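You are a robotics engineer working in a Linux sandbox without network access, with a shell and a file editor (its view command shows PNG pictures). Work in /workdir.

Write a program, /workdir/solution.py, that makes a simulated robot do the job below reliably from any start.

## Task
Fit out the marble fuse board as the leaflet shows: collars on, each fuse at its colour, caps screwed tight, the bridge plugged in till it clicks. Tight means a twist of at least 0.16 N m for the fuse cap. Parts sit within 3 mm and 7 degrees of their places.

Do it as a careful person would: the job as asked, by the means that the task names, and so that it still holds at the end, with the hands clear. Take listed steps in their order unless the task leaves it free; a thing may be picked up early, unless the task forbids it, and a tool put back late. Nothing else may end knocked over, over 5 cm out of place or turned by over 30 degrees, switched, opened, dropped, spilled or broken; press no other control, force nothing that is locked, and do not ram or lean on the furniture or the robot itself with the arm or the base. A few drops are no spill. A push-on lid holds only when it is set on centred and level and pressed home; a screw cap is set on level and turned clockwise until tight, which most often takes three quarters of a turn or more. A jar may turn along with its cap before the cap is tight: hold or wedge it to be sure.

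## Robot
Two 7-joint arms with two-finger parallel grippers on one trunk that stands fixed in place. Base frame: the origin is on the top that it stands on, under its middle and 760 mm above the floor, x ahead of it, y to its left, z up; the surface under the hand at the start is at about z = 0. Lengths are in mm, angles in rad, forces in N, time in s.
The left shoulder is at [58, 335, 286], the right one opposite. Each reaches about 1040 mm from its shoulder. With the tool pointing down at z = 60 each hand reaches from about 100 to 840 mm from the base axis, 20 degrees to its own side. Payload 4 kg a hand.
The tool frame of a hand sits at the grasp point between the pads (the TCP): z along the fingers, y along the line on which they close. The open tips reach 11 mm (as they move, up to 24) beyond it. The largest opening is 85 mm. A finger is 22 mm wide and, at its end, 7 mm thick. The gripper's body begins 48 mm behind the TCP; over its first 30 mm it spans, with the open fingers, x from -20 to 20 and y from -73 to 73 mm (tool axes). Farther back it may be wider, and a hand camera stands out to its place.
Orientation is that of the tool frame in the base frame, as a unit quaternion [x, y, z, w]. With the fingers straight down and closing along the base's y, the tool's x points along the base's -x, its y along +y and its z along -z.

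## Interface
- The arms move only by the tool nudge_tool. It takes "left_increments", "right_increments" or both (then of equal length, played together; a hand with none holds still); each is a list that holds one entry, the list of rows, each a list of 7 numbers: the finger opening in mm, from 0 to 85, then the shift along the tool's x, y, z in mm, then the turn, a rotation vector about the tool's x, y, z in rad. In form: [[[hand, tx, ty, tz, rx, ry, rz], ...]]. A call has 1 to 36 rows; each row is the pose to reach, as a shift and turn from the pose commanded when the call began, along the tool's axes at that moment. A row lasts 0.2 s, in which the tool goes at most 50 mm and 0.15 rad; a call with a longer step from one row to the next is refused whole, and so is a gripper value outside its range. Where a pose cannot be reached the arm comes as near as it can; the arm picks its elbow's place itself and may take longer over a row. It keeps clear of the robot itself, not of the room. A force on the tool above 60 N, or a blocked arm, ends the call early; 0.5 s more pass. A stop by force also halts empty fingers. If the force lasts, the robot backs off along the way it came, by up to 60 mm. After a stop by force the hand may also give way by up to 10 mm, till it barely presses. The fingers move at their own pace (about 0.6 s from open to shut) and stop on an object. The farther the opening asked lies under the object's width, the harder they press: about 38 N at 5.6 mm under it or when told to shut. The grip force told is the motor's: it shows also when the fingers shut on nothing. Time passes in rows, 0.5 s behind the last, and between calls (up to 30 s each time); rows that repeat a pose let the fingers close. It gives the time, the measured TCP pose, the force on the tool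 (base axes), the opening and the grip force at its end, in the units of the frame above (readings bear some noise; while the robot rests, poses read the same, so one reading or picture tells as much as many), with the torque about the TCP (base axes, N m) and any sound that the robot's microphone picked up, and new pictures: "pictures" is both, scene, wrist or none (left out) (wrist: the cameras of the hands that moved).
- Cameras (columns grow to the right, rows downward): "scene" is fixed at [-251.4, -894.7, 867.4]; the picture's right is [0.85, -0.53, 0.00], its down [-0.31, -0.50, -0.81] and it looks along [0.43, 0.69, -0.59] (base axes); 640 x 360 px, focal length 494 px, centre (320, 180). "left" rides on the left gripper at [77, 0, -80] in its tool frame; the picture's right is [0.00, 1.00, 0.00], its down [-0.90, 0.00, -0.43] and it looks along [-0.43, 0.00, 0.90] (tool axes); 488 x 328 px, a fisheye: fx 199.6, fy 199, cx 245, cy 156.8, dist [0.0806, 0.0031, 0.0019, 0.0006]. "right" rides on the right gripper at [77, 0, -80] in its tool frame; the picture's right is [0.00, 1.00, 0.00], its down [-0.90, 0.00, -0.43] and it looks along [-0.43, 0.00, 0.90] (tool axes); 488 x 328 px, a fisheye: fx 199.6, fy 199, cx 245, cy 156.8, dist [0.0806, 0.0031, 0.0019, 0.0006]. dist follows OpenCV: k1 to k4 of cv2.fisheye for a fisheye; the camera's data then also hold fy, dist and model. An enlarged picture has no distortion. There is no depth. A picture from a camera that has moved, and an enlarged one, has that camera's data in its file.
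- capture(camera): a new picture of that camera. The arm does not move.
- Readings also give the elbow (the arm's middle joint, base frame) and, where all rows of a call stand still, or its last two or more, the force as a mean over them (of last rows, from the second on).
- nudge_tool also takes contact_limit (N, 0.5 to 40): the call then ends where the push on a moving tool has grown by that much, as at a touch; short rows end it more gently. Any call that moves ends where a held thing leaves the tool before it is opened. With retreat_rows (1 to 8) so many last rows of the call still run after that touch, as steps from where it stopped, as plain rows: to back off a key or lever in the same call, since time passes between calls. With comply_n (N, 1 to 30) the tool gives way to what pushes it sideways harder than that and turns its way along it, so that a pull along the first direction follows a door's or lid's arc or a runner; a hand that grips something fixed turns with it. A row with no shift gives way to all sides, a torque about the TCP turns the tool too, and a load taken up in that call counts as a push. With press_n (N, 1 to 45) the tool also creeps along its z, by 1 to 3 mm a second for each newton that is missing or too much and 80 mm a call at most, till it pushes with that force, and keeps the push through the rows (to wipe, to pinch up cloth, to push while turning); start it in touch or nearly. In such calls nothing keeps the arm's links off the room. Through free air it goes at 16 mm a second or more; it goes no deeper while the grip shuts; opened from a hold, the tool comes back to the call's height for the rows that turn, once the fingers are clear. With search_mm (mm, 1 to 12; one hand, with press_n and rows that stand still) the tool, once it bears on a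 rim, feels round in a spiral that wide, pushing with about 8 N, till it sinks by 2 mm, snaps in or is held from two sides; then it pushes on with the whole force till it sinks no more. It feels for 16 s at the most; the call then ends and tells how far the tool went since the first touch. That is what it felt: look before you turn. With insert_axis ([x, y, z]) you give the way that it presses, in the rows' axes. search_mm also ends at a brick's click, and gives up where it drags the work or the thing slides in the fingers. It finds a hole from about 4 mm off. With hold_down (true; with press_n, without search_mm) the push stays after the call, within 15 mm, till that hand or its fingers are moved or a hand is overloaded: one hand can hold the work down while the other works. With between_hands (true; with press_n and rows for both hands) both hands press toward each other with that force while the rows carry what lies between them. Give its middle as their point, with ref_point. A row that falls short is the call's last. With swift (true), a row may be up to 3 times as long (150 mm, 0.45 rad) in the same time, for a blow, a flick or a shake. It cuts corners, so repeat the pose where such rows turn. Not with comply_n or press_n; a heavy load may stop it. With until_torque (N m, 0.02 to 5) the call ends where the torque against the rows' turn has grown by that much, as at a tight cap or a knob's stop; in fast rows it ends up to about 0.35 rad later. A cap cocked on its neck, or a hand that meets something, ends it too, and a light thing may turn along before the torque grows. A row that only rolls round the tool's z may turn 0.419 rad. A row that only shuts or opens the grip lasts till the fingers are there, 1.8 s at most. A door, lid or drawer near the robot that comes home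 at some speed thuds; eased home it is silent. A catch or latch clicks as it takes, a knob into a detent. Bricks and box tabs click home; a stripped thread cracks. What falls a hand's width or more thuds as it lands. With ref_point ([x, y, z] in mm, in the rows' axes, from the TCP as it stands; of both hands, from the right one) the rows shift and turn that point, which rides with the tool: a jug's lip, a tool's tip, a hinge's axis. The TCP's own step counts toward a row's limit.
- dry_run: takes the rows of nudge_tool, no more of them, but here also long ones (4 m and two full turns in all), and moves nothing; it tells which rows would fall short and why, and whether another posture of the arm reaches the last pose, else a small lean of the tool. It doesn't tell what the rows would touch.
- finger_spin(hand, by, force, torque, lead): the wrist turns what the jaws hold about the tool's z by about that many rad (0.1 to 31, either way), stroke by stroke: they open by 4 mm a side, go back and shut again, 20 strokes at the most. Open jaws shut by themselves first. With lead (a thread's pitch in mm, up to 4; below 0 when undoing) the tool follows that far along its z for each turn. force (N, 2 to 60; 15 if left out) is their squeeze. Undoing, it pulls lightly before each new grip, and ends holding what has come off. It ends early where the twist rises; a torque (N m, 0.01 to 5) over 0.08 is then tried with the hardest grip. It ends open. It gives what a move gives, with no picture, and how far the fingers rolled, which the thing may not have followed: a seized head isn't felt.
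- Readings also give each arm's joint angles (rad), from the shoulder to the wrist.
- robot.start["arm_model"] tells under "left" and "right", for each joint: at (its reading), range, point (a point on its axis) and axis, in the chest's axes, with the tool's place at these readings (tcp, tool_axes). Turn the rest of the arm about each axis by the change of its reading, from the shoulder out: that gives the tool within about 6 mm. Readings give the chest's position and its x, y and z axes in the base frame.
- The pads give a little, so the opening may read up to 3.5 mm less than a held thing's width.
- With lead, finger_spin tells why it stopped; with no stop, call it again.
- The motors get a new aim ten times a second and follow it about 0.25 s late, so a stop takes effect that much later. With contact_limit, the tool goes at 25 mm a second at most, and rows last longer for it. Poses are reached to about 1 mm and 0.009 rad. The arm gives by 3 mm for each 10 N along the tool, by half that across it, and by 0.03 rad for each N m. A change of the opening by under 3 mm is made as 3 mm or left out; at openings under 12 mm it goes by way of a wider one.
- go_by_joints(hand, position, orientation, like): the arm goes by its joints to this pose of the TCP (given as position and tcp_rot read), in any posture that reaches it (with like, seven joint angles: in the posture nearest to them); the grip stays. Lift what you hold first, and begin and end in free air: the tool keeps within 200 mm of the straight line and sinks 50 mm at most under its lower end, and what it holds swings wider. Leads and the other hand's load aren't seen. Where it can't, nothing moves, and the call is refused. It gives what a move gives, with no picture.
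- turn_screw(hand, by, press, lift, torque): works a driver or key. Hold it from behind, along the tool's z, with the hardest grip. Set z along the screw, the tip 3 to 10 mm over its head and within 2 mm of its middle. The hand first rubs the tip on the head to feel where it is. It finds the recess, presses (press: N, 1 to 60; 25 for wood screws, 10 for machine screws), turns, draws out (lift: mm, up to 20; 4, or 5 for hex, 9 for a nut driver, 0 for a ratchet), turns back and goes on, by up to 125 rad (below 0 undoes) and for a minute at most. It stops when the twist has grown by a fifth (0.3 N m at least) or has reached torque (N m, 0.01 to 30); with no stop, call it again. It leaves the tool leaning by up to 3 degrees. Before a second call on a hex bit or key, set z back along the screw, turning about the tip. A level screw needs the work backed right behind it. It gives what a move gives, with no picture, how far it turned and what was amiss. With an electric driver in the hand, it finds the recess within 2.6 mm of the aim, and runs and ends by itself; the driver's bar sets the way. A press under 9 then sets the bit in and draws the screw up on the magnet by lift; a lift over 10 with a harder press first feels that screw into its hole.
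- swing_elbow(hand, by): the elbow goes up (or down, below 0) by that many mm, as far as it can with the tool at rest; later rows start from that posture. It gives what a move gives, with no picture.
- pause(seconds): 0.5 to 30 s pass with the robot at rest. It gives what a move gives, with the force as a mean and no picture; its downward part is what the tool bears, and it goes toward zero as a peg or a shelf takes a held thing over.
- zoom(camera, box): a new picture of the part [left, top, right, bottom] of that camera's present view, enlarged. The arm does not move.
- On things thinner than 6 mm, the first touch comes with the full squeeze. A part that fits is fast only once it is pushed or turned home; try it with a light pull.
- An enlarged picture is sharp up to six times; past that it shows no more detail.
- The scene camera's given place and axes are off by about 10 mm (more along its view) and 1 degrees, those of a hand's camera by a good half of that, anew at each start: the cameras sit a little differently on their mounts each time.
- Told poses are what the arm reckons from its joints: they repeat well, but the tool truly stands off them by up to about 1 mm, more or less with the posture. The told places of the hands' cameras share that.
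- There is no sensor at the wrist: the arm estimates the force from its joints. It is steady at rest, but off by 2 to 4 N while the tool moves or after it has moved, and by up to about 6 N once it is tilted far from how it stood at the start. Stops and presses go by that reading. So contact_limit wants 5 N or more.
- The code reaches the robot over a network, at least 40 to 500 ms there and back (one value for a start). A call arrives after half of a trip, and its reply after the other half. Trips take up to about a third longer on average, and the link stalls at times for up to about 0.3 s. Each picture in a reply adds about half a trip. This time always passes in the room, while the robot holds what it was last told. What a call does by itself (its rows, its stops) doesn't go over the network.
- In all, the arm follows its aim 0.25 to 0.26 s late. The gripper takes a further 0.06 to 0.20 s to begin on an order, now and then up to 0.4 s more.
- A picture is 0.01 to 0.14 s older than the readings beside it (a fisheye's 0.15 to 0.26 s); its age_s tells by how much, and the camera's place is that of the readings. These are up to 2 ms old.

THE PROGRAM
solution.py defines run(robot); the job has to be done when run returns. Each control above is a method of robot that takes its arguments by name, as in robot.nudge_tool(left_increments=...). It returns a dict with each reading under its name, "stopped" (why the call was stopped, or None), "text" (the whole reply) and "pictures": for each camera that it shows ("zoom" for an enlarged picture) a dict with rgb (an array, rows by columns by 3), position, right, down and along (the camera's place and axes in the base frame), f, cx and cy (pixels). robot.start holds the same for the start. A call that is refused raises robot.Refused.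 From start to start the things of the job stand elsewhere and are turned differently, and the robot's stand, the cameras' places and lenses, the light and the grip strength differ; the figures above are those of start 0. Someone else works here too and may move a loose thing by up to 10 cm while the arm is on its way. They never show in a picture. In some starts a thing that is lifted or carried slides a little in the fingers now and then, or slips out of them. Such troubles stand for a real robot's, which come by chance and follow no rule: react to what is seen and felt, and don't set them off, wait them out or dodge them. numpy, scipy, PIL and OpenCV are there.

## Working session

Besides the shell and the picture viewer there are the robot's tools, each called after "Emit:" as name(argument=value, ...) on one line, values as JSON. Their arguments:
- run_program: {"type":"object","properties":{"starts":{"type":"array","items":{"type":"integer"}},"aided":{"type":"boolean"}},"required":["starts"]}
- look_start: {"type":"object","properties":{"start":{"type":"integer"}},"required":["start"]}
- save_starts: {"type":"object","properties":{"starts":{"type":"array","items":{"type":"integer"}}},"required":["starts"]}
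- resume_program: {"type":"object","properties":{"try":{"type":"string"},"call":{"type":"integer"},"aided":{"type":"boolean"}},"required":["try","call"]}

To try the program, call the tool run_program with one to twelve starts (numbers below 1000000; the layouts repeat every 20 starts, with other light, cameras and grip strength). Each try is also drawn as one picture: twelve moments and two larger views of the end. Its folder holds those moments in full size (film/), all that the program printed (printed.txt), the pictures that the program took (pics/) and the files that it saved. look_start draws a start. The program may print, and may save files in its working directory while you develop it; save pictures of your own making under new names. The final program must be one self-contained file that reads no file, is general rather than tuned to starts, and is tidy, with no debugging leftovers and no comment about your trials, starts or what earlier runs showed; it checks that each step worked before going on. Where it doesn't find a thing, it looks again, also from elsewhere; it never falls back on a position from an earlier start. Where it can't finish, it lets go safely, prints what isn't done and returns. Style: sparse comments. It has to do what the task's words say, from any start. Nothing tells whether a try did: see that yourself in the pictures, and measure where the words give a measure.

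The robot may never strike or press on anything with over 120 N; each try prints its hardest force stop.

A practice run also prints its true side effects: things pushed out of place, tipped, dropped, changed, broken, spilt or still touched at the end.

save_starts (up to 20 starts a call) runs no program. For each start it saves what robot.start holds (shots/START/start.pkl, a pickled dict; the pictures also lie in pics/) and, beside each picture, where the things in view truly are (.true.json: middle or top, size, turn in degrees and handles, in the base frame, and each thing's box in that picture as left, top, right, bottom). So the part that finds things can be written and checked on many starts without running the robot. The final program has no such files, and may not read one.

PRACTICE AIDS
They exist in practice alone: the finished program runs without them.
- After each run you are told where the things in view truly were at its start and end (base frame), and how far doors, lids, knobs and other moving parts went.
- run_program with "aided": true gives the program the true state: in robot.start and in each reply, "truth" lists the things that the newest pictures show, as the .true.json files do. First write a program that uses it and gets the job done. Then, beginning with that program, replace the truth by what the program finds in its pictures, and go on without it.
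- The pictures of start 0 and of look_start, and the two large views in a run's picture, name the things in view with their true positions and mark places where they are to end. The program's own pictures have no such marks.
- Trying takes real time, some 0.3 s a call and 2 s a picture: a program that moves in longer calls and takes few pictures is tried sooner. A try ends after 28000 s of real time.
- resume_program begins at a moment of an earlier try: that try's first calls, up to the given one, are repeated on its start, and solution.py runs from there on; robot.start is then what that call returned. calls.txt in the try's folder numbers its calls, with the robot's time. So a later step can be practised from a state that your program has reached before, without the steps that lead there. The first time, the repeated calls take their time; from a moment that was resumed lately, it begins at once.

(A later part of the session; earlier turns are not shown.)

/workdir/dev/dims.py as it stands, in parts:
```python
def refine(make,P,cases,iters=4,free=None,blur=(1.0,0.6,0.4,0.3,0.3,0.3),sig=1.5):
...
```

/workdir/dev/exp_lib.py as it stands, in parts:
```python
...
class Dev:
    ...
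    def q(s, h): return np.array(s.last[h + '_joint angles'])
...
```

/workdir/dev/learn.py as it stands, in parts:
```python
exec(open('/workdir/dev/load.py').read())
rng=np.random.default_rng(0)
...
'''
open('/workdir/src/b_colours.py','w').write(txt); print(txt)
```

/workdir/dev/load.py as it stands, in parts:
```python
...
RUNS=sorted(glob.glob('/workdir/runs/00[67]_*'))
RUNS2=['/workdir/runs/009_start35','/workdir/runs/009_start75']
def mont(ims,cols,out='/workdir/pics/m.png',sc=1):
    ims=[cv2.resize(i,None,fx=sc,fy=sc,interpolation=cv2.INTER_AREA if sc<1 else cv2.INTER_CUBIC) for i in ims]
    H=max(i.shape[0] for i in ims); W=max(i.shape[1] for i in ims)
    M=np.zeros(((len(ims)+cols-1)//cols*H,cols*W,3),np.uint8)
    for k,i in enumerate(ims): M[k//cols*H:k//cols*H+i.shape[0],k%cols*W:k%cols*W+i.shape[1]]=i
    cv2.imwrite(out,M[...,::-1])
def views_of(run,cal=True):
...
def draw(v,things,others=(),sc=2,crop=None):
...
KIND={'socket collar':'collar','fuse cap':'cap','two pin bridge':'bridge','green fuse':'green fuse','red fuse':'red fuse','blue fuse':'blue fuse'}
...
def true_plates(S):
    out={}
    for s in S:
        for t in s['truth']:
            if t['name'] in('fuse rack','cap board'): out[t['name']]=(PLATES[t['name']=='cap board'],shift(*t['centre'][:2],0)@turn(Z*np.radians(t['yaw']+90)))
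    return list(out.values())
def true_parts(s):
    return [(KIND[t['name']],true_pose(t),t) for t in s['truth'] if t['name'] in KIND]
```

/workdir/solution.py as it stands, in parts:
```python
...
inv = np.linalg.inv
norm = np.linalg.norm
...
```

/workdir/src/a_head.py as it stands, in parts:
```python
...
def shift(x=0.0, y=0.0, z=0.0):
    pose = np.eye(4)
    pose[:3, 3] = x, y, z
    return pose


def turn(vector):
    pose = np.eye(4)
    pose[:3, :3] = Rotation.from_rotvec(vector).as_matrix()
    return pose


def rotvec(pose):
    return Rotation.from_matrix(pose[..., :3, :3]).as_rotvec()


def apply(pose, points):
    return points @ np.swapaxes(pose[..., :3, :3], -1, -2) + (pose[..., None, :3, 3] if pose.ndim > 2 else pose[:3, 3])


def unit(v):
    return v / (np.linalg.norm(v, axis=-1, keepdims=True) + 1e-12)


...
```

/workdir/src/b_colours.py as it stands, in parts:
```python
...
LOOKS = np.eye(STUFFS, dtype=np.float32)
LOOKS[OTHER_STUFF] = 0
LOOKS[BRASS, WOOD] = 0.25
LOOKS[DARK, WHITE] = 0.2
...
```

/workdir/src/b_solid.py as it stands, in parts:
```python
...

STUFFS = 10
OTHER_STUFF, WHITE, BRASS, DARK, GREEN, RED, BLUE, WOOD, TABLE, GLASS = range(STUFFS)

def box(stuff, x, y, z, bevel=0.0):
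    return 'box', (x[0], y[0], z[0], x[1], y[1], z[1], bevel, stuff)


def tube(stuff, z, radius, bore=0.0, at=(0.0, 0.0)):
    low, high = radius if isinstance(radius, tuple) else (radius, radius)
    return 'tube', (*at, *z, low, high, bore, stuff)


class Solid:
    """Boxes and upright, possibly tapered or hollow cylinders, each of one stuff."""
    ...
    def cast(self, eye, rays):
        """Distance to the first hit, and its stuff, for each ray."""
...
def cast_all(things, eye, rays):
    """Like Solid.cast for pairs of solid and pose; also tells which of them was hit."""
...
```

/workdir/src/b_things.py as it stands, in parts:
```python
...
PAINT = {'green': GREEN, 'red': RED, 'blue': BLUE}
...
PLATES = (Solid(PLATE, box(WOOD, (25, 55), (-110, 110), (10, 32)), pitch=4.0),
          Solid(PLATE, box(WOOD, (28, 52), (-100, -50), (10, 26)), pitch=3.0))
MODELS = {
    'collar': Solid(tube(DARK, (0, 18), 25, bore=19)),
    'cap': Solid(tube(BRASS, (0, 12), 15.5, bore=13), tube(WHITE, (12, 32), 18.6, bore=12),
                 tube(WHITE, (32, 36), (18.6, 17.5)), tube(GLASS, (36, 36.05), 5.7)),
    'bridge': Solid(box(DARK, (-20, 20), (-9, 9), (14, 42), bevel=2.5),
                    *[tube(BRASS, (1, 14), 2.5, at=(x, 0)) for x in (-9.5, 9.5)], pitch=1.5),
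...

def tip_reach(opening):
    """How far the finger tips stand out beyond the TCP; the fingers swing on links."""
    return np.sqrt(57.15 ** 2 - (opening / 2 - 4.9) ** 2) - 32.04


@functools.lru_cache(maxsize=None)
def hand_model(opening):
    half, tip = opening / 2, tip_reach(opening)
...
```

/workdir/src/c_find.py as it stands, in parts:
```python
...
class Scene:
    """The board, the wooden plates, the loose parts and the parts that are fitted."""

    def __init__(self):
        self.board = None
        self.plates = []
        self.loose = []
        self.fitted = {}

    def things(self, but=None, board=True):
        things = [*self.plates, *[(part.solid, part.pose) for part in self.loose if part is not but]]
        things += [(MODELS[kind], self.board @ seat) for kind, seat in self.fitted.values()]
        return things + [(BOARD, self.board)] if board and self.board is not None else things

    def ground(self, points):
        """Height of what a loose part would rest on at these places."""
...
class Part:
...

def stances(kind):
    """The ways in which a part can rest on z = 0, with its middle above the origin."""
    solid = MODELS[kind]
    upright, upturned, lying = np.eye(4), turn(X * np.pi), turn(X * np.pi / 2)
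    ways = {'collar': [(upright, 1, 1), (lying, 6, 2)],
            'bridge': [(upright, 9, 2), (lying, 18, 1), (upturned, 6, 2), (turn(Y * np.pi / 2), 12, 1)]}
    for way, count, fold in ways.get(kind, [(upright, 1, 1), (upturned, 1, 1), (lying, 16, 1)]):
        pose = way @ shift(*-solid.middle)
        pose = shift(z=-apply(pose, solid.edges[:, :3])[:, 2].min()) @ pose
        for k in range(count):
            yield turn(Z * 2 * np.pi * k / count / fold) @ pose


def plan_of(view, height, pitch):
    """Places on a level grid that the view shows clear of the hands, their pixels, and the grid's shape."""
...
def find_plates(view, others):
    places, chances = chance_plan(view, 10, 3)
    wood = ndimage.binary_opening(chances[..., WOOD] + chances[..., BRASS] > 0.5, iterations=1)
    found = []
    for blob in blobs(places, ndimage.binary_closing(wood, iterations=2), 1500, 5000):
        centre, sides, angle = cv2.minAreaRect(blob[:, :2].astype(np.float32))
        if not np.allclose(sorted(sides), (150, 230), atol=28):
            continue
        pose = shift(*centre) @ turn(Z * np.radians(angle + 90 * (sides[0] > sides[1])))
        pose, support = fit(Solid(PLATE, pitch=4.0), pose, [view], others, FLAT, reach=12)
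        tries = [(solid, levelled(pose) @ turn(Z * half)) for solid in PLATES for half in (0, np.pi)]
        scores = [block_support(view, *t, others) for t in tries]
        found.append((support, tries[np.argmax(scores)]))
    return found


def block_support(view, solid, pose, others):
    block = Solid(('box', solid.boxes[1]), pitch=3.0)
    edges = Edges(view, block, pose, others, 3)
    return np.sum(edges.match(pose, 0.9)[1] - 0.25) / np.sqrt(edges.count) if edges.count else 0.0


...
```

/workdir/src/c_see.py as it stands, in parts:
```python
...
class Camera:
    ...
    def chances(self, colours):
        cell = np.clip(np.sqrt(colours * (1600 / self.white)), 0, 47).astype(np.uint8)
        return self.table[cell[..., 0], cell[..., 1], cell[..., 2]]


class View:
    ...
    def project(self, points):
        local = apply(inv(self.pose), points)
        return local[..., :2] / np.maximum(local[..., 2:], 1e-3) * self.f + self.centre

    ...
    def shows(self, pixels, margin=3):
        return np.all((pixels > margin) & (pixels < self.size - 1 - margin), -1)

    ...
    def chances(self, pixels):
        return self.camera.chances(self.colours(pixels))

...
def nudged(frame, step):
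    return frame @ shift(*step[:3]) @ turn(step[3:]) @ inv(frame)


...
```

```bash
cd /workdir && python3 - <<'EOF'
s=open('src/c_find.py').read()
a=s.index('def block_support'); 
s=s[:a]+'''def block_contrast(view, solid, pose, others):
    """The block on a plate is of a redder wood than the plate around it."""
    places = np.array([(x, y, 10.0) for x in range(-70, 71, 4) for y in range(-110, 111, 4)])
    block = solid.boxes[1]
    gap = np.max(np.maximum(block[:2] - places[:, :2], places[:, :2] - block[3:5]), 1)
    places[gap < 0, 2] = block[5]
    pixels = view.project(apply(pose, places))
    colours = np.log(view.colours(pixels) + 12)
    redness = colours @ (1, -1.35, 0.35)
    wood = view.shows(pixels) & (view.chances(pixels)[:, WOOD] > 0.4)
    top, around = redness[wood & (gap < -1)], redness[wood & (gap > 6) & (gap < 30)]
    if min(len(top), len(around)) < 8:
        return 0.0
    return (np.mean(top[:, None] > around + 0.015) - 0.5) * len(top) ** 0.25


class Search:
    """Looks in one view for what the known things do not explain."""

    def __init__(self, view, scene, known=()):
        self.view, self.scene = view, scene
        self.others = [*scene.things(loose=False), *known, *scene.robot]
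        self.chances = view.camera.chances(view.rgb) @ LOOKS.T
        grid = np.stack(np.meshgrid(*[np.arange(2, n + 2, 4.0) for n in view.size]), -1)
        rays = view.rays(grid.reshape(-1, 2))
        far, stuff, which = (a.reshape(grid.shape[:2]) for a in cast_all([*view.hands, *self.others], view.eye, rays))
        grow = lambda a: a.repeat(4, 0).repeat(4, 1)[:view.size[1], :view.size[0]]
        self.far = grow(far)
        self.masked = grow(ndimage.binary_dilation((which >= 0) & (which < len(view.hands)), iterations=2))
        stuff = grow(np.where(which < 0, TABLE, stuff))
        usual = np.take_along_axis(self.chances, stuff[..., None], 2)[..., 0]
        bare = self.chances[..., [TABLE, WOOD]].sum(2) + 0.7 * self.chances[..., BRASS]
        self.plain = np.clip(np.where(np.isin(stuff, (TABLE, WOOD)), bare, usual + (stuff == OTHER_STUFF)), 0, 1)

    def cells(self, pixels):
        cells = np.clip(pixels + 0.5, 0, self.view.size - 1).astype(int)
        return cells[..., 1], cells[..., 0]

    def scores(self, solid, pose, moves, count=20):
        """For each move: how well the colours in and around the solid's outline agree with it."""
        view = self.view
        corners = view.project(apply(pose, solid.edges[:, :3]))
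        margin = 6 * view.f / norm(pose[:3, 3] - view.eye)
        grid = np.stack(np.meshgrid(*np.linspace(corners.min(0) - margin, corners.max(0) + margin, count).T), -1)
        grid = grid.reshape(-1, 2)
        far, stuff = solid.cast(apply(inv(pose), view.eye), view.rays(grid) @ pose[:3, :3])
        inside = np.isfinite(far)
        around = ndimage.binary_dilation(inside.reshape(count, count), iterations=count // 7).ravel() & ~inside
        pixels = grid + (view.project(pose[:3, 3] + moves) - view.project(pose[:3, 3]))[:, None]
        cells = self.cells(pixels)
        free = view.shows(pixels, 0) & ~self.masked[cells]
        seen = free & inside & (self.far[cells] > far - 3)
        match, plain = self.chances[(*cells, stuff)], self.plain[cells]
        mean = lambda value, where: np.sum(value * where, 1) / (where.sum(1) + 1e-6)
        total, weights = 0.0, 1e-6
        for s in np.unique(stuff[inside]):
            weight = np.sum(seen & (stuff == s), 1) ** 0.4
            total, weights = total + weight * np.log(0.04 + mean(match, seen & (stuff == s))), weights + weight
        whole = np.minimum(1, 1.3 * mean(free, inside[None])) * np.minimum(1, 3 * mean(seen, inside[None]))
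        new = np.minimum(1, 1.6 * mean(1 - plain, seen))
        return np.exp(total / weights) * mean(plain, free & around) * whole ** 2 * new

    def seeds(self, key, near, within):
        places, pixels, seen = plan_of(self.view, 28, 3)
        cells = self.cells(pixels)
        odd = np.where(seen & ~self.masked[cells], 1 - self.plain[cells], 0)
        wide = ndimage.distance_transform_edt(odd > 0.5) > 11
        wide = ndimage.binary_propagation(wide, mask=ndimage.binary_opening(odd > 0.5, iterations=4))
        plan = odd * self.chances[(*cells, key)] * ~ndimage.binary_dilation(wide, iterations=4)
        if near is not None:
            plan *= norm(places[..., :2] - near[:2], axis=2) < within
        plan = ndimage.uniform_filter(plan, 7) * (ndimage.maximum_filter(plan, 7) > 0.5)
        for _ in range(16):
            cell = np.unravel_index(plan.argmax(), plan.shape)
            if plan[cell] < (0.22 if key in (DARK, WHITE) else 0.05):
                return
            plan[norm(places - places[cell], axis=2) < 27] = 0
            yield places[cell]

    def parts(self, kinds, near=None, within=None):
        """All parts of these kinds that the view shows, the surest first."""
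        moves = np.array([(x, y, 0.0) for x in range(-21, 22, 3) for y in range(-21, 22, 3)])
        found = []
        for kind in kinds:
            solid, guesses, tried = MODELS[kind], [], []
            for seed in self.seeds(KEY_STUFF[kind], near, within):
                base = shift(*seed[:2], self.scene.ground(seed[None])[0])
                for pose in base @ stances(kind):
                    score = self.scores(solid, pose, moves, 14)
                    guesses.append((score.max(), shift(*moves[score.argmax()]) @ pose))
            for score, pose in sorted(guesses, key=lambda g: -g[0]):
                rivals = [(s, t) for s, t in tried if norm(apply(t, solid.middle) - apply(pose, solid.middle)) < 24]
                if score > 0.16 and len(rivals) < 4 and all(score > 0.6 * s and t[:3, 2] @ pose[:3, 2] < 0.9 for s, t in rivals):
                    tried.append((score, pose))
                    found.append(self.settle(kind, pose, thorough=False))
        kept = []
        for part in sorted(found, key=lambda p: -p.score):
            if part.score > SURE and all(norm(part.middle - k.middle) > 26 for k in kept):
                kept.append(part)
        return kept

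    def settle(self, kind, pose, thorough=True):
        """Fits a loose part from a rough pose: flat on its ground or, at an edge, propped on it."""
        solid = MODELS[kind]
        middle = apply(pose, solid.middle)
        ring = 0.7 * solid.radius * np.array([(np.cos(a), np.sin(a), 0) for a in np.arange(12) * np.pi / 6])
        heights = self.scene.ground(middle + ring)
        up = np.abs(pose[2, :3]).argmax()
        flat = nudged(shift(*middle), np.r_[0, 0, 0, np.cross(pose[:3, up] * np.sign(pose[2, up]), Z)]) @ pose
        lowest = apply(flat, solid.edges[:, :3])[:, 2].min()
        starts = [(level, np.zeros(3), 0.025) for level in set(heights if thorough else self.scene.ground(middle[None]))]
        if len(starts) > 1:
            rise = unit(ring.T @ (heights - heights.mean()))
            starts.append((heights.min() + 0.6 * np.ptp(heights), 0.22 * np.cross(rise, Z), 0.1))
        found = []
        for level, lean, doubt in starts:
            sight = middle - self.view.eye
            start = nudged(shift(*middle), np.r_[sight * (level - lowest) / sight[2], lean]) @ flat
            fitted, support = fit(solid, start, [self.view], self.others, (5, 5, 40 * doubt, doubt, doubt, 0.25))
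            found.append(Part(kind, fitted, self.judge(kind, fitted, support)))
        return max(found, key=lambda part: part.score)

    def judge(self, kind, pose, support):
        return float(np.sqrt(support * self.scores(MODELS[kind], pose, np.zeros((1, 3)), 36)[0]))
'''
s=s.replace("block_support(view, *t, others)","block_contrast(view, *t)").replace("def block_contrast(view, solid, pose, others)","def block_contrast(view, solid, pose)")
s=s.replace("""    def __init__(self):
        self.board = None""","""    def __init__(self, robot):
        self.robot = robot
        self.board = None""")
s=s.replace("""    def things(self, but=None, board=True):
        things = [*self.plates, *[(part.solid, part.pose) for part in self.loose if part is not but]]""","""    def things(self, but=None, board=True, loose=True):
        things = [*self.plates, *[(part.solid, part.pose) for part in self.loose if loose and part is not but]]""")
s=s.replace("def stances(kind):","@functools.lru_cache(maxsize=None)\ndef stances(kind):")
s=s.replace("""    for way, count, fold in ways.get""","""    poses = []
    for way, count, fold in ways.get""").replace("""        for k in range(count):
            yield turn(Z * 2 * np.pi * k / count / fold) @ pose""","""        poses += [turn(Z * 2 * np.pi * k / count / fold) @ pose for k in range(count)]
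    return np.array(poses)""")
open('src/c_find.py','w').write(s)
s=open('src/b_things.py').read()
s=s.replace("\n\ndef tip_reach","KEY_STUFF = {'collar': DARK, 'bridge': DARK, 'cap': WHITE, **{c + ' fuse': paint for c, paint in PAINT.items()}}\nARM_BASE = Solid(tube(OTHER_STUFF, (0, 290), 56), pitch=12.0)\n\n\ndef tip_reach")
open('src/b_things.py','w').write(s)
EOF
cat >> dev/load.py <<'EOF'
ROBOT=[(ARM_BASE,shift(60,330)),(ARM_BASE,shift(60,-330)),(ARM_BASE,shift(0,0))]
EOF
cat > dev/t_find.py <<'EOF'
exec(open('/workdir/dev/load.py').read())
for run in RUNS:
    S,cams=views_of(run)
    sc=Scene(ROBOT); sc.board=S[0]['board']; TP=true_plates(S); print(run[-2:],end=' ')
    for s in S[:2]:
        for sup,(solid,p) in find_plates(s['view'],sc.things()):
            sc.plates.append((solid,p)); q=[x for x in TP if x[0] is solid]
            E=inv(q[0][1])@p if q else np.eye(4); bad=norm(E[:2,3])>6 or norm(rotvec(E))>.1
            cs=sorted([block_contrast(s['view'],so,p@turn(Z*h)) for so in PLATES for h in (0,np.pi)])[::-1]
            print('P%d%s %.1f/%.1f'%(PLATES.index(solid),'BAD'*bool(bad),cs[0],cs[1]),end=' ')
    t=time.time()
    for s in S[:2]:
        T=true_parts(s); FF=Search(s['view'],sc).parts(MODELS)
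        for kind in MODELS:
            F=[f for f in FF if f.kind==kind]; tt=[x for x in T if x[0]==kind and (x[2]['centre'][1]>sc.board[1,3])==(s['hand']=='left')]
            out=[]
            for _,p,x in tt:
                m=[f for f in F if norm(f.middle-x['centre'])<15]
                if not m: out.append('MISS(tilt %d)'%x['tilt']); continue
                F.remove(m[0]); tl=np.degrees(np.arccos(np.clip(m[0].pose[2,2],-1,1))); e=norm((m[0].middle-x['centre'])[:2])
                out.append('%d'%(100*m[0].score)+('(e%.0f)'%e if e>3 else '')+('(TILT %d/%d)'%(tl,x['tilt']) if abs(tl-x['tilt'])>20 else ''))
            out+=['F%d@%d,%d'%(100*f.score,*f.middle[:2]) for f in F]
            if out: print('',kind[:3],*out,end='')
    print('  %.1fs'%(time.time()-t))
EOF
python3 dev/t_find.py
```

```text
22 P0 1.2/0.4 P1 1.5/-0.8  col 65 68 71 F34@242,273 bri F33@257,11 gre 58 red 56 blu 46 cap 56 70 52 bri 58  10.2s
26 P0 1.3/0.4 P1 1.4/-0.6  col 56(e7) 64 71 cap F42@347,368 gre 62 red 45 blu MISS(tilt 0) cap 59 74 69 F30@547,-282 F30@548,-253 bri 54  7.8s
32 P0 1.0/0.3 P1 0.5/-1.0  col 53(e5) 69 73 F32@534,109 bri F55@544,90 gre 61 red 54 blu 52 cap 56 67 56 bri 62(TILT 7/90)  7.4s
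38 P0 1.3/0.2 P1 -0.3/-1.3  col 59(e6) 61 69 cap F41@348,369 bri F30@291,269 gre 57(e4) red 45 blu MISS(tilt 0) cap 67 77 75 bri 73  9.8s
23 P0 1.5/0.4 P1 -0.7/-1.0  col 57(e7) 70 73 gre 54 red 54 blu 43 cap 70 75 63 F37@548,-360 F33@507,-150 bri 78(e4) F45@364,-125  9.3s
24 P0 1.2/0.5 P1 1.4/-0.7  col 72 70 69 bri F60@524,416 F44@488,175 F37@537,201 F30@507,158 gre 56 red 55 blu 49 cap 35(e9)(TILT 90/0) 52(e7) 46 bri 70  7.9s
25 P0 1.2/0.3 P1 1.0/-0.6  col 57(e8) 66 66 bri F34@320,218 gre 64 F37@252,1 F35@240,24 red 50 blu 44 cap 55(e4) 73 76 F31@546,-285 bri 62  7.9s
28 P0 1.1/0.4 P1 1.5/-0.6  col 55(e6) 66 68 gre 51 red 46 blu 38 col F44@314,-343 cap MISS(tilt 0) 65 54 F30@508,-387 bri 61  8.3s
29 P0 1.1/0.2 P1 1.3/-0.6  col 51(e7) 67 71 cap F42@350,367 gre 60 red 50 blu MISS(tilt 0) cap 58 62 44 F31@549,-223 bri 66  8.1s
30 P0 1.0/0.2 P1 0.9/-0.8  col 61 68 65 bri F41@293,93 gre 69 red 51 blu 54 cap 60 74 60 F35@548,-351 F32@552,-288 bri 60 F39@356,-391 F37@295,-130  9.0s
33 P0 1.3/0.3 P1 1.4/-0.8  col 57 66 68 F41@207,402 gre 60 red 50 blu 45 cap 57 56 36(TILT 91/0) F41@539,-98 F33@524,-345 bri 62 F31@260,-17  7.7s
39 P0 1.1/0.5 P1 1.4/-0.7  col 59(e5)(TILT 82/16) 70 70 bri F41@547,94 F31@240,83 gre 59 red 54 blu 44 cap 62(e5) 73 70 bri 65  7.9s
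```

```bash
cd /workdir && ls src && cat > dev/t_dbg.py <<'EOF'
exec(open('/workdir/dev/load.py').read())
pal=np.array([[255,0,255],[255,255,255],[255,220,0],[0,0,0],[0,255,0],[255,0,0],[0,60,255],[170,110,60],[60,110,100],[0,0,0]],np.float32)
ims=[]
def crop(v,P,r=45):
    c=v.project(np.array(P,float)); h=int(r*v.f/norm(v.eye-P))
    f=lambda im: cv2.resize(cv2.getRectSubPix(np.ascontiguousarray(im),(2*h,2*h),tuple(map(float,c))),(230,230),interpolation=cv2.INTER_CUBIC)
    ims.append(np.vstack([f(np.clip(v.rgb*200/v.camera.white,0,255).astype(np.uint8)),f((v.camera.chances(v.rgb)@pal).astype(np.uint8))]))
for r,k,name,i in (('26',0,'blue fuse',0),('38',0,'blue fuse',0),('29',0,'blue fuse',0),('28',1,'fuse cap',0),('24',1,'fuse cap',0),('33',1,'fuse cap',2),('32',1,'two pin bridge',0),('39',0,'socket collar',0)):
    run=[x for x in RUNS if x.endswith(r)][0]; S,_=views_of(run); t=[t for t in S[k]['truth'] if t['name']==name][i]
    print(r,t['centre'],t['tilt']); crop(S[k]['view'],t['centre'])
mont(ims,8)
EOF
python3 dev/t_dbg.py
```

```text
a_head.py
b_colours.py
b_solid.py
b_things.py
c_find.py
c_see.py
d_arm.py
26 [350.0, 365.0, 35.0] 0
38 [350.0, 365.0, 35.0] 0
29 [350.0, 365.0, 35.0] 0
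28 [273.0, -139.0, 28.0] 0
24 [175.0, -155.0, 28.0] 0
33 [216.0, -322.0, 28.0] 0
32 [256.0, -375.0, 19.0] 90
39 [222.0, 420.0, 15.0] 16
```

View /workdir/pics/m.png

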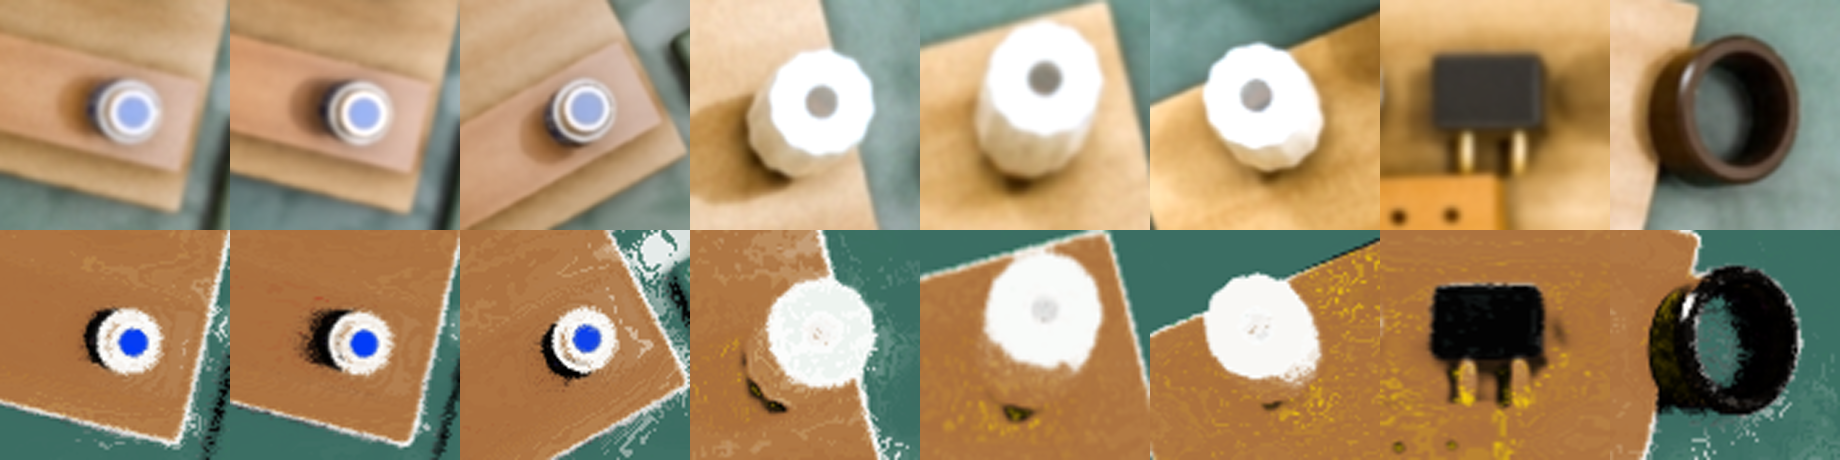

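```bash
cd /workdir && python3 - <<'EOF'
s=open('src/b_colours.py').read()
a=s.index('LOOKS[BRASS, WOOD]')
s=s[:a]+'''LOOKS[BRASS, [WOOD, WHITE]] = 0.3
LOOKS[DARK, WHITE] = 0.2
LOOKS[WHITE, WOOD] = 0.2
LOOKS[[GREEN, RED, BLUE], DARK] = 0.25
LOOKS[GLASS] = 1 - LOOKS[WHITE]
LIGHTNESS = np.full(STUFFS, 0.5)
LIGHTNESS[[WHITE, DARK, GLASS, OTHER_STUFF]] = 1.0, 0.0, 0.3, 0.7
'''
open('src/b_colours.py','w').write(s)
s=open('src/c_find.py').read()
s=s.replace("""        self.chances = view.camera.chances(view.rgb) @ LOOKS.T
""","""        pure = view.camera.chances(view.rgb)
        self.chances = pure @ LOOKS.T
        self.light = view.rgb.mean(2)
""")
s=s.replace("bare = self.chances[..., [TABLE, WOOD]].sum(2) + 0.7 * self.chances[..., BRASS]","bare = pure[..., TABLE] + pure[..., WOOD] + 0.8 * pure[..., BRASS]")
s=s.replace("""            weight = np.sum(seen & (stuff == s), 1) ** 0.4
            total, weights = total + weight * np.log(0.04 + mean(match, seen & (stuff == s))), weights + weight
""","""            where = seen & (stuff == s)
            weight, agree = where.sum(1) ** 0.4, mean(match, where)
            if s == GLASS:
                light = self.light[cells]
                agree = np.clip(6 - 6 * mean(light, where) / (mean(light, seen & ~where) + 1), 0, 1)
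            total, weights = total + weight * np.log(0.04 + agree), weights + weight
""")
s=s.replace("""                    guesses.append((score.max(), shift""","""                    guesses.append((score.max() * self.odds(kind, pose) ** 2, shift""")
s=s.replace("""        return float(np.sqrt(support * self.scores(MODELS[kind], pose, np.zeros((1, 3)), 36)[0]))
""","""        colours = self.scores(MODELS[kind], pose, np.zeros((1, 3)), 36)[0]
        return float(np.sqrt(support * colours)) * self.odds(kind, pose)

    def odds(self, kind, pose):
        \"\"\"Lower for a way of resting that a part seldom keeps.\"\"\"
        if kind == 'collar':
            return 1.0 if abs(pose[2, 2]) > 0.7 else 0.7
        if kind == 'bridge':
            holders = [apply(p, s.boxes[1, :6].reshape(2, 3).mean(0)) for s, p in self.scene.plates]
            holders += [apply(self.scene.board, np.r_[PLUG, 0])] if self.scene.board is not None else []
            held = pose[2, 2] > 0.7 and any(norm((h - pose[:3, 3])[:2]) < 25 for h in holders)
            return 1.0 if held or abs(pose[2, 1]) > 0.7 else 0.7
        return 0.8 if kind != 'cap' and pose[2, 2] < -0.7 else 1.0
""")
s=s.replace("for x in range(-21, 22, 3) for y in range(-21, 22, 3)]","for x in np.arange(-21, 22, 3.5) for y in np.arange(-21, 22, 3.5)]")
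open('src/c_find.py','w').write(s)
EOF
python3 dev/t_find.py
cat > dev/t_near.py <<'EOF'
exec(open('/workdir/dev/load.py').read())
import collections
tag=sys.argv[1]; R=collections.defaultdict(list); cases=[]
for run in RUNS+RUNS2:
    S,cams=views_of(run); sc=Scene(ROBOT); sc.board=S[0]['board']; sc.plates=true_plates(S)
    for n,s in enumerate(S):
        if not s['tag'].startswith(tag): continue
        name=s['tag'].split(' ',1)[1]; kind=KIND[name]
        t=min([t for t in s['truth'] if t['name']==name],key=lambda t:norm(np.array(t['centre'])-s['aim']))
        se=Search(s['view'],sc); F=se.parts([kind],np.array(t['centre'])+[5,-4,0],30)
        if not F: print(run[-2:],n,kind,'MISS',t['tilt']); continue
        f=se.settle(kind,F[0].pose); tl=np.degrees(np.arccos(np.clip(f.pose[2,2],-1,1))); e=f.middle-t['centre']
        if kind=='collar': tl=min(tl,180-tl); t['tilt']=min(t['tilt'],180-t['tilt'])
        R[kind[-4:]].append([*e,tl-t['tilt'],f.score]); cases.append((run,n,kind,f.pose,t))
        if norm(e)>3.5 or abs(tl-t['tilt'])>6 or f.score<.45: print(run[-2:],n,kind,e.round(1),'tilt %d/%d'%(tl,t['tilt']),'%.2f'%f.score)
for k,v in R.items(): v=np.array(v); print(k,len(v),'median',np.median(v,0),'mad',1.5*np.median(np.abs(v-np.median(v,0)),0))
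pickle.dump(cases,open('/workdir/dev/cases_%s.pkl'%tag,'wb'))
EOF
python3 dev/t_near.py near; python3 dev/t_near.py far
```

```text
22 P0 1.2/0.4 P1 1.5/-0.8  col 52(e6) 66 69 bri F38@309,73 F34@263,10 gre 63 red 60 F35@323,22 blu 56 F35@341,83 cap 70 81 57 bri 62  10.0s
26 P0 1.3/0.4 P1 1.4/-0.6  col 54(e7) 62 69 gre 66 red 51 blu 51 cap 71 82 82 F32@548,-257 bri 57  7.8s
32 P0 1.0/0.3 P1 0.5/-1.0  col 52(e6) 67 71 cap F34@519,347 bri F55@544,90 gre 63 red 59 blu 59 cap 72 83 72 bri 59 blu F31@327,-143  7.9s
38 P0 1.3/0.2 P1 -0.3/-1.3  col 59(e6) 60 67 bri F32@296,102 gre 60(e4) F33@267,121 red 49 blu 48 cap 75 82 82 F30@532,-100 F30@552,-283 bri 70  10.1s
23 P0 1.5/0.4 P1 -0.7/-1.0  col 54(e7) 67 70 gre 59 red 59 blu 51 F33@397,49 cap 82 82 78 F36@548,-357 F34@548,-317 F31@542,-276 bri 76(e4) gre F30@395,-82  9.1s
24 P0 1.2/0.5 P1 1.4/-0.7  col 70(e6) 68 67 F31@182,394 bri F45@529,431 F30@523,202 gre 60 red 59 blu 56 cap 61 72(e7) 68 bri 70 red F31@169,8 blu F42@165,-38  7.6s
25 P0 1.2/0.3 P1 1.0/-0.6  col 55(e8) 64 63 bri F31@328,228 gre 67 F36@240,25 red 56 blu 53 cap 67(e4) 84 82 F33@545,-272 bri 53 gre F31@249,-12  7.2s
28 P0 1.1/0.4 P1 1.5/-0.6  col 55(e6) 65 66 gre 59 red 51 blu 47 cap 65 81 64(e4) F34@532,-88 F30@515,-309 bri 61  7.9s
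29 P0 1.1/0.2 P1 1.3/-0.6  col 50(e7) 65 68 cap F31@566,441 gre 66 red 55 blu 50 cap 69 76 48(e5)(TILT 5/180) F33@550,-188 F31@549,-223 bri 66  8.0s
30 P0 1.0/0.2 P1 0.9/-0.8  col 61 66 64 bri F40@287,93 gre 71 red 55 blu 63 cap 73 84 78 F37@549,-351 F34@550,-316 F31@553,-265 bri 60 blu F32@260,-85  8.4s
33 P0 1.3/0.3 P1 1.4/-0.8  col 57 65 66 gre 64 red 57 blu 55 cap 74 71 75 F38@540,-98 F37@524,-336 F32@525,-308 bri 63  6.8s
39 P0 1.1/0.5 P1 1.4/-0.7  col 58 69 69 bri F42@547,94 F35@253,84 F31@252,15 gre 65 red 60 blu 55 cap 76(e4) 83 83 bri 67  6.5s
26 18 bridge [-0.4 -1.6 -3.5] tilt 91/80 0.57
32 22 collar [-0.2 -4.7 -0.4] tilt 14/14 0.49
38 23 green fuse [-3.  -0.4  4.6] tilt 85/90 0.71
23 23 green fuse [-2.5 -0.4  4.9] tilt 85/90 0.70
28 18 bridge [ 1.5  1.1 -3.7] tilt 86/86 0.76
30 18 bridge [ 2.8 -1.6 -4.9] tilt 91/91 0.71
30 22 collar [-2.4 -4.6  0.1] tilt 5/4 0.47
33 22 collar [ 0.4  0.4 -4.1] tilt 17/16 0.69
39 22 collar [-0.2 -0.4 -3.7] tilt 16/16 0.68
35 0 collar [-1.1 -5.2 -0.1] tilt 1/0 0.74
35 4 collar [ 0.3 -5.9 -0.1] tilt 0/0 0.78
35 8 collar [ 0.4 -6.2 -0.1] tilt 1/0 0.79
35 12 green fuse [ 0.2 -6.2  0.1] tilt 1/0 0.84
35 16 red fuse [-0.7 -6.1  0.1] tilt 1/0 0.84
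35 20 blue fuse [-0.5 -6.1  0.2] tilt 1/0 0.79
35 46 bridge [-1.7 -0.7 -3. ] tilt 0/0 0.89
75 48 bridge [-1.1  1.7 -4.2] tilt 0/0 0.60
cap 18 median [-0.69  0.24 -0.02  0.67  0.85] mad [0.71 0.52 0.04 0.59 0.02]
idge 14 median [ 0.55 -0.16 -2.41  0.13  0.76] mad [1.07 0.76 1.06 0.7  0.07]
llar 18 median [-0.25 -0.2  -0.22  1.06  0.68] mad [0.94 0.87 0.16 0.54 0.08]
fuse 18 median [-0.82 -0.51  0.11  1.45  0.8 ] mad [0.77 0.57 0.13 0.36 0.04]
22 8 collar [-2.6 -2.3 -5.1] tilt 0/0 0.81
22 11 cap [-1.1  0.1 -3.6] tilt 0/0 0.71
26 10 bridge [-3.1 -0.4 -3.5] tilt 85/80 0.69
32 11 cap [-2.9  0.7 -9.9] tilt 0/0 0.74
32 13 cap [-2.6 -4.3 -9.5] tilt 0/0 0.78
38 4 collar [ 0.1 -4.6 -0.1] tilt 2/0 0.47
38 5 green fuse [-2.9  4.   1. ] tilt 88/90 0.52
23 5 green fuse [-0.6  4.2  0.8] tilt 89/90 0.46
23 13 cap [-1.3 -1.  -3.6] tilt 0/0 0.78
24 4 collar [-4.6  1.4 -8.3] tilt 1/0 0.77
24 12 cap [-3.3  0.1 -3.3] tilt 0/0 0.68
25 4 collar [-0.1 -6.  -0. ] tilt 1/0 0.48
25 11 cap [-2.   0.6 -4.6] tilt 0/0 0.71
28 10 bridge [ 0.1 -1.  -8.2] tilt 85/86 0.75
29 4 collar [ 2.4 -5.5 -0. ] tilt 2/0 0.35
29 6 collar [-1.5  0.7 -5.1] tilt 0/0 0.79
30 4 collar [-3.4  2.8 -9.8] tilt 3/4 0.77
30 8 collar [-0.5 -0.6 -5.8] tilt 0/0 0.77
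30 10 bridge [ 1.6 -2.3 -8. ] tilt 89/91 0.75
30 13 cap [ 0.2 -0.8 -4. ] tilt 0/0 0.81
33 12 cap [-2.4  0.9 -3.9] tilt 0/0 0.73
39 4 collar [-3.8  2.6 -9.4] tilt 15/16 0.70
39 8 collar [-2.7 -1.7 -4.6] tilt 0/0 0.76
llar 36 median [-0.54 -0.77 -0.07  0.95  0.73] mad [1.85 0.83 0.07 0.5  0.04]
fuse 36 median [-0.14 -0.24  0.14  1.44  0.76] mad [1.04 1.24 0.08 0.55 0.07]
idge 12 median [-0.12 -0.32 -2.21  0.18  0.7 ] mad [0.59 0.54 1.41 1.35 0.05]
cap 36 median [-0.22  0.24 -0.06  0.46  0.77] mad [1.09 0.71 0.08 0.35 0.06]
```

```bash
cd /workdir && python3 - <<'EOF'
s=open('src/b_solid.py').read()
s=s.replace("""STUFFS = 10
OTHER_STUFF, WHITE, BRASS, DARK, GREEN, RED, BLUE, WOOD, TABLE, GLASS = range(STUFFS)""","""STUFFS = 12
OTHER_STUFF, WHITE, BRASS, DARK, GREEN, RED, BLUE, WOOD, TABLE, GLASS, GLOSS, SHEEN = range(STUFFS)""")
open('src/b_solid.py','w').write(s)
s=open('src/b_colours.py').read()
s=s.replace("LIGHTNESS = np.full","LOOKS[GLOSS, [DARK, BRASS, WOOD, TABLE, WHITE]] = 1.0, 0.8, 0.6, 0.4, 0.3\nLOOKS[SHEEN, [DARK, WHITE]] = 1.0, 0.8\nLIGHTNESS = np.full")
s=s.replace("LIGHTNESS[[WHITE, DARK, GLASS, OTHER_STUFF]] = 1.0, 0.0, 0.3, 0.7","LIGHTNESS[[WHITE, DARK, GLASS, GLOSS, OTHER_STUFF]] = 1.0, 0.0, 0.3, 0.3, 0.7")
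open('src/b_colours.py','w').write(s)
EOF
cat > dev/t_dims2.py <<'EOF'
exec(open('/workdir/dev/load.py').read()); exec(open('/workdir/dev/dims.py').read())
import inspect
def collar(R=25,rb=19,ch=1.3,s1=23.8,s0=20.3):
    return Solid(tube(DARK,(0,ch),R,bore=rb),tube(GLOSS,(ch,18-ch),R,bore=rb),tube(DARK,(18-ch,18),R,bore=rb),tube(SHEEN,(18,18.05),s1,bore=s0),tube(SHEEN,(-.05,0),s1,bore=s0))
def fuse(f=4,fz=6,t0=6,tz=12,R=11,b0=27,b1=45,wz=47,c=8.5,d=6,wr=10.5):
    return Solid(tube(BRASS, (0, fz), f), tube(WHITE, (fz, tz), (t0, R)), tube(WHITE, (tz, b0), R), tube(GREEN, (b0, b1), R), tube(WHITE, (b1, wz), (R,wr)), tube(BRASS, (wz, 50), c), tube(GREEN, (50, 50.1), d), pitch=1.5)
def cap(sr=15.3,sb=13.3,sz=12,R=18.6,R0=18,lz=16,tz=32,tr=17.5,w=5.7):
    return Solid(tube(BRASS, (0, sz), sr, bore=sb), tube(WHITE, (sz, lz), (R0,R), bore=12.5),tube(WHITE, (lz, tz), R, bore=12.5), tube(WHITE, (tz, 36), (R, tr)), tube(GLASS, (36, 36.05), w))
def bridge(L=20,W=9,z0=14,z1=42,bev=2.5,px=9.5,pr=2.5,p0=0.5):
    return Solid(box(DARK, (-L, L), (-W, W), (z0, z1), bevel=bev), *[tube(BRASS, (p0, z0), pr, at=(x, 0)) for x in (-px, px)], pitch=1.5)
CS=pickle.load(open('dev/cases_near.pkl','rb'))+pickle.load(open('dev/cases_far.pkl','rb'))
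cache={}
def get(run):
    if run not in cache:
        S,_=views_of(run); cache[run]=S
        for s in S: s['pic']=None; s['view'].rgb=s['view'].rgb.astype(np.float16)
    return cache[run]
ims=[]
for name,make,kind in (('collar',collar,'collar'),('fuse',fuse,'green fuse'),('cap',cap,'cap'),('bridge',bridge,'bridge')):
    cases=[]; P={k:v.default for k,v in inspect.signature(make).parameters.items()}
    for run,n,k,pose,t in CS:
        if k!=kind or run.endswith('35') and k!='cap' and k!='bridge' or min(abs(t['tilt']-a) for a in (0,90,180))>1.5: continue
        S=get(run); s=S[n]
        if s['tag'].startswith('far') and t['tilt']<45 and (len(cases)>24 or kind=='cap' and n%2): continue
        up=np.abs(pose[2,:3]).argmax(); mid=apply(pose,MODELS[k].middle)
        pose=nudged(shift(*mid),np.r_[np.array(t['centre'])-mid,np.cross(pose[:3,up]*np.sign(pose[2,up]),Z)])@pose
        v=s['view']; import copy; v=copy.copy(v); v.rgb=v.rgb.astype(np.float32)
        cases.append(dict(views=[v],pose=pose,others=true_plates(S),doubt=[2,2,.05,.002,.002,.1],t=t))
    print(name,len(cases)); P=refine(make,P,cases,4,sig=0.5)
    pick=sorted(cases,key=lambda c:(-c['t']['tilt'],-c['views'][0].f/norm(c['views'][0].eye-c['pose'][:3,3])))
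    ims+=[draw(c['views'][0],[(make(**P),c['pose'])],c['others'],crop=330) for c in (pick[0],pick[1],pick[-1],[c for c in pick if c['t']['tilt']<45][0],[c for c in pick if c['t']['tilt']<45][1])]
mont(ims,5)
EOF
time python3 dev/t_dims2.py | grep -v ' sup .* step'
```

```text
collar 25
R=24.71(0.02), rb=18.40(0.03), ch=1.72(0.13), s1=23.48(0.02), s0=19.43(0.02)
fuse 25
f=3.99(0.50), fz=5.64(0.50), t0=5.94(0.50), tz=12.00(0.50), R=11.09(0.02), b0=24.65(0.07), b1=44.49(0.07), wz=46.25(0.09), c=8.78(0.02), d=5.98(0.02), wr=10.72(0.04)
cap 26
sr=13.51(0.04), sb=12.92(0.06), sz=12.85(0.22), R=18.77(0.03), R0=18.62(0.07), lz=14.05(0.28), tz=26.80(0.42), tr=17.33(0.02), w=5.73(0.01)
bridge 20
L=19.73(0.04), W=8.82(0.03), z0=14.54(0.22), z1=41.99(0.22), bev=2.32(0.18), px=9.51(0.03), pr=1.88(0.03), p0=0.96(0.22)
real	0m16.036s
user	0m15.025s
sys	0m1.096s
```

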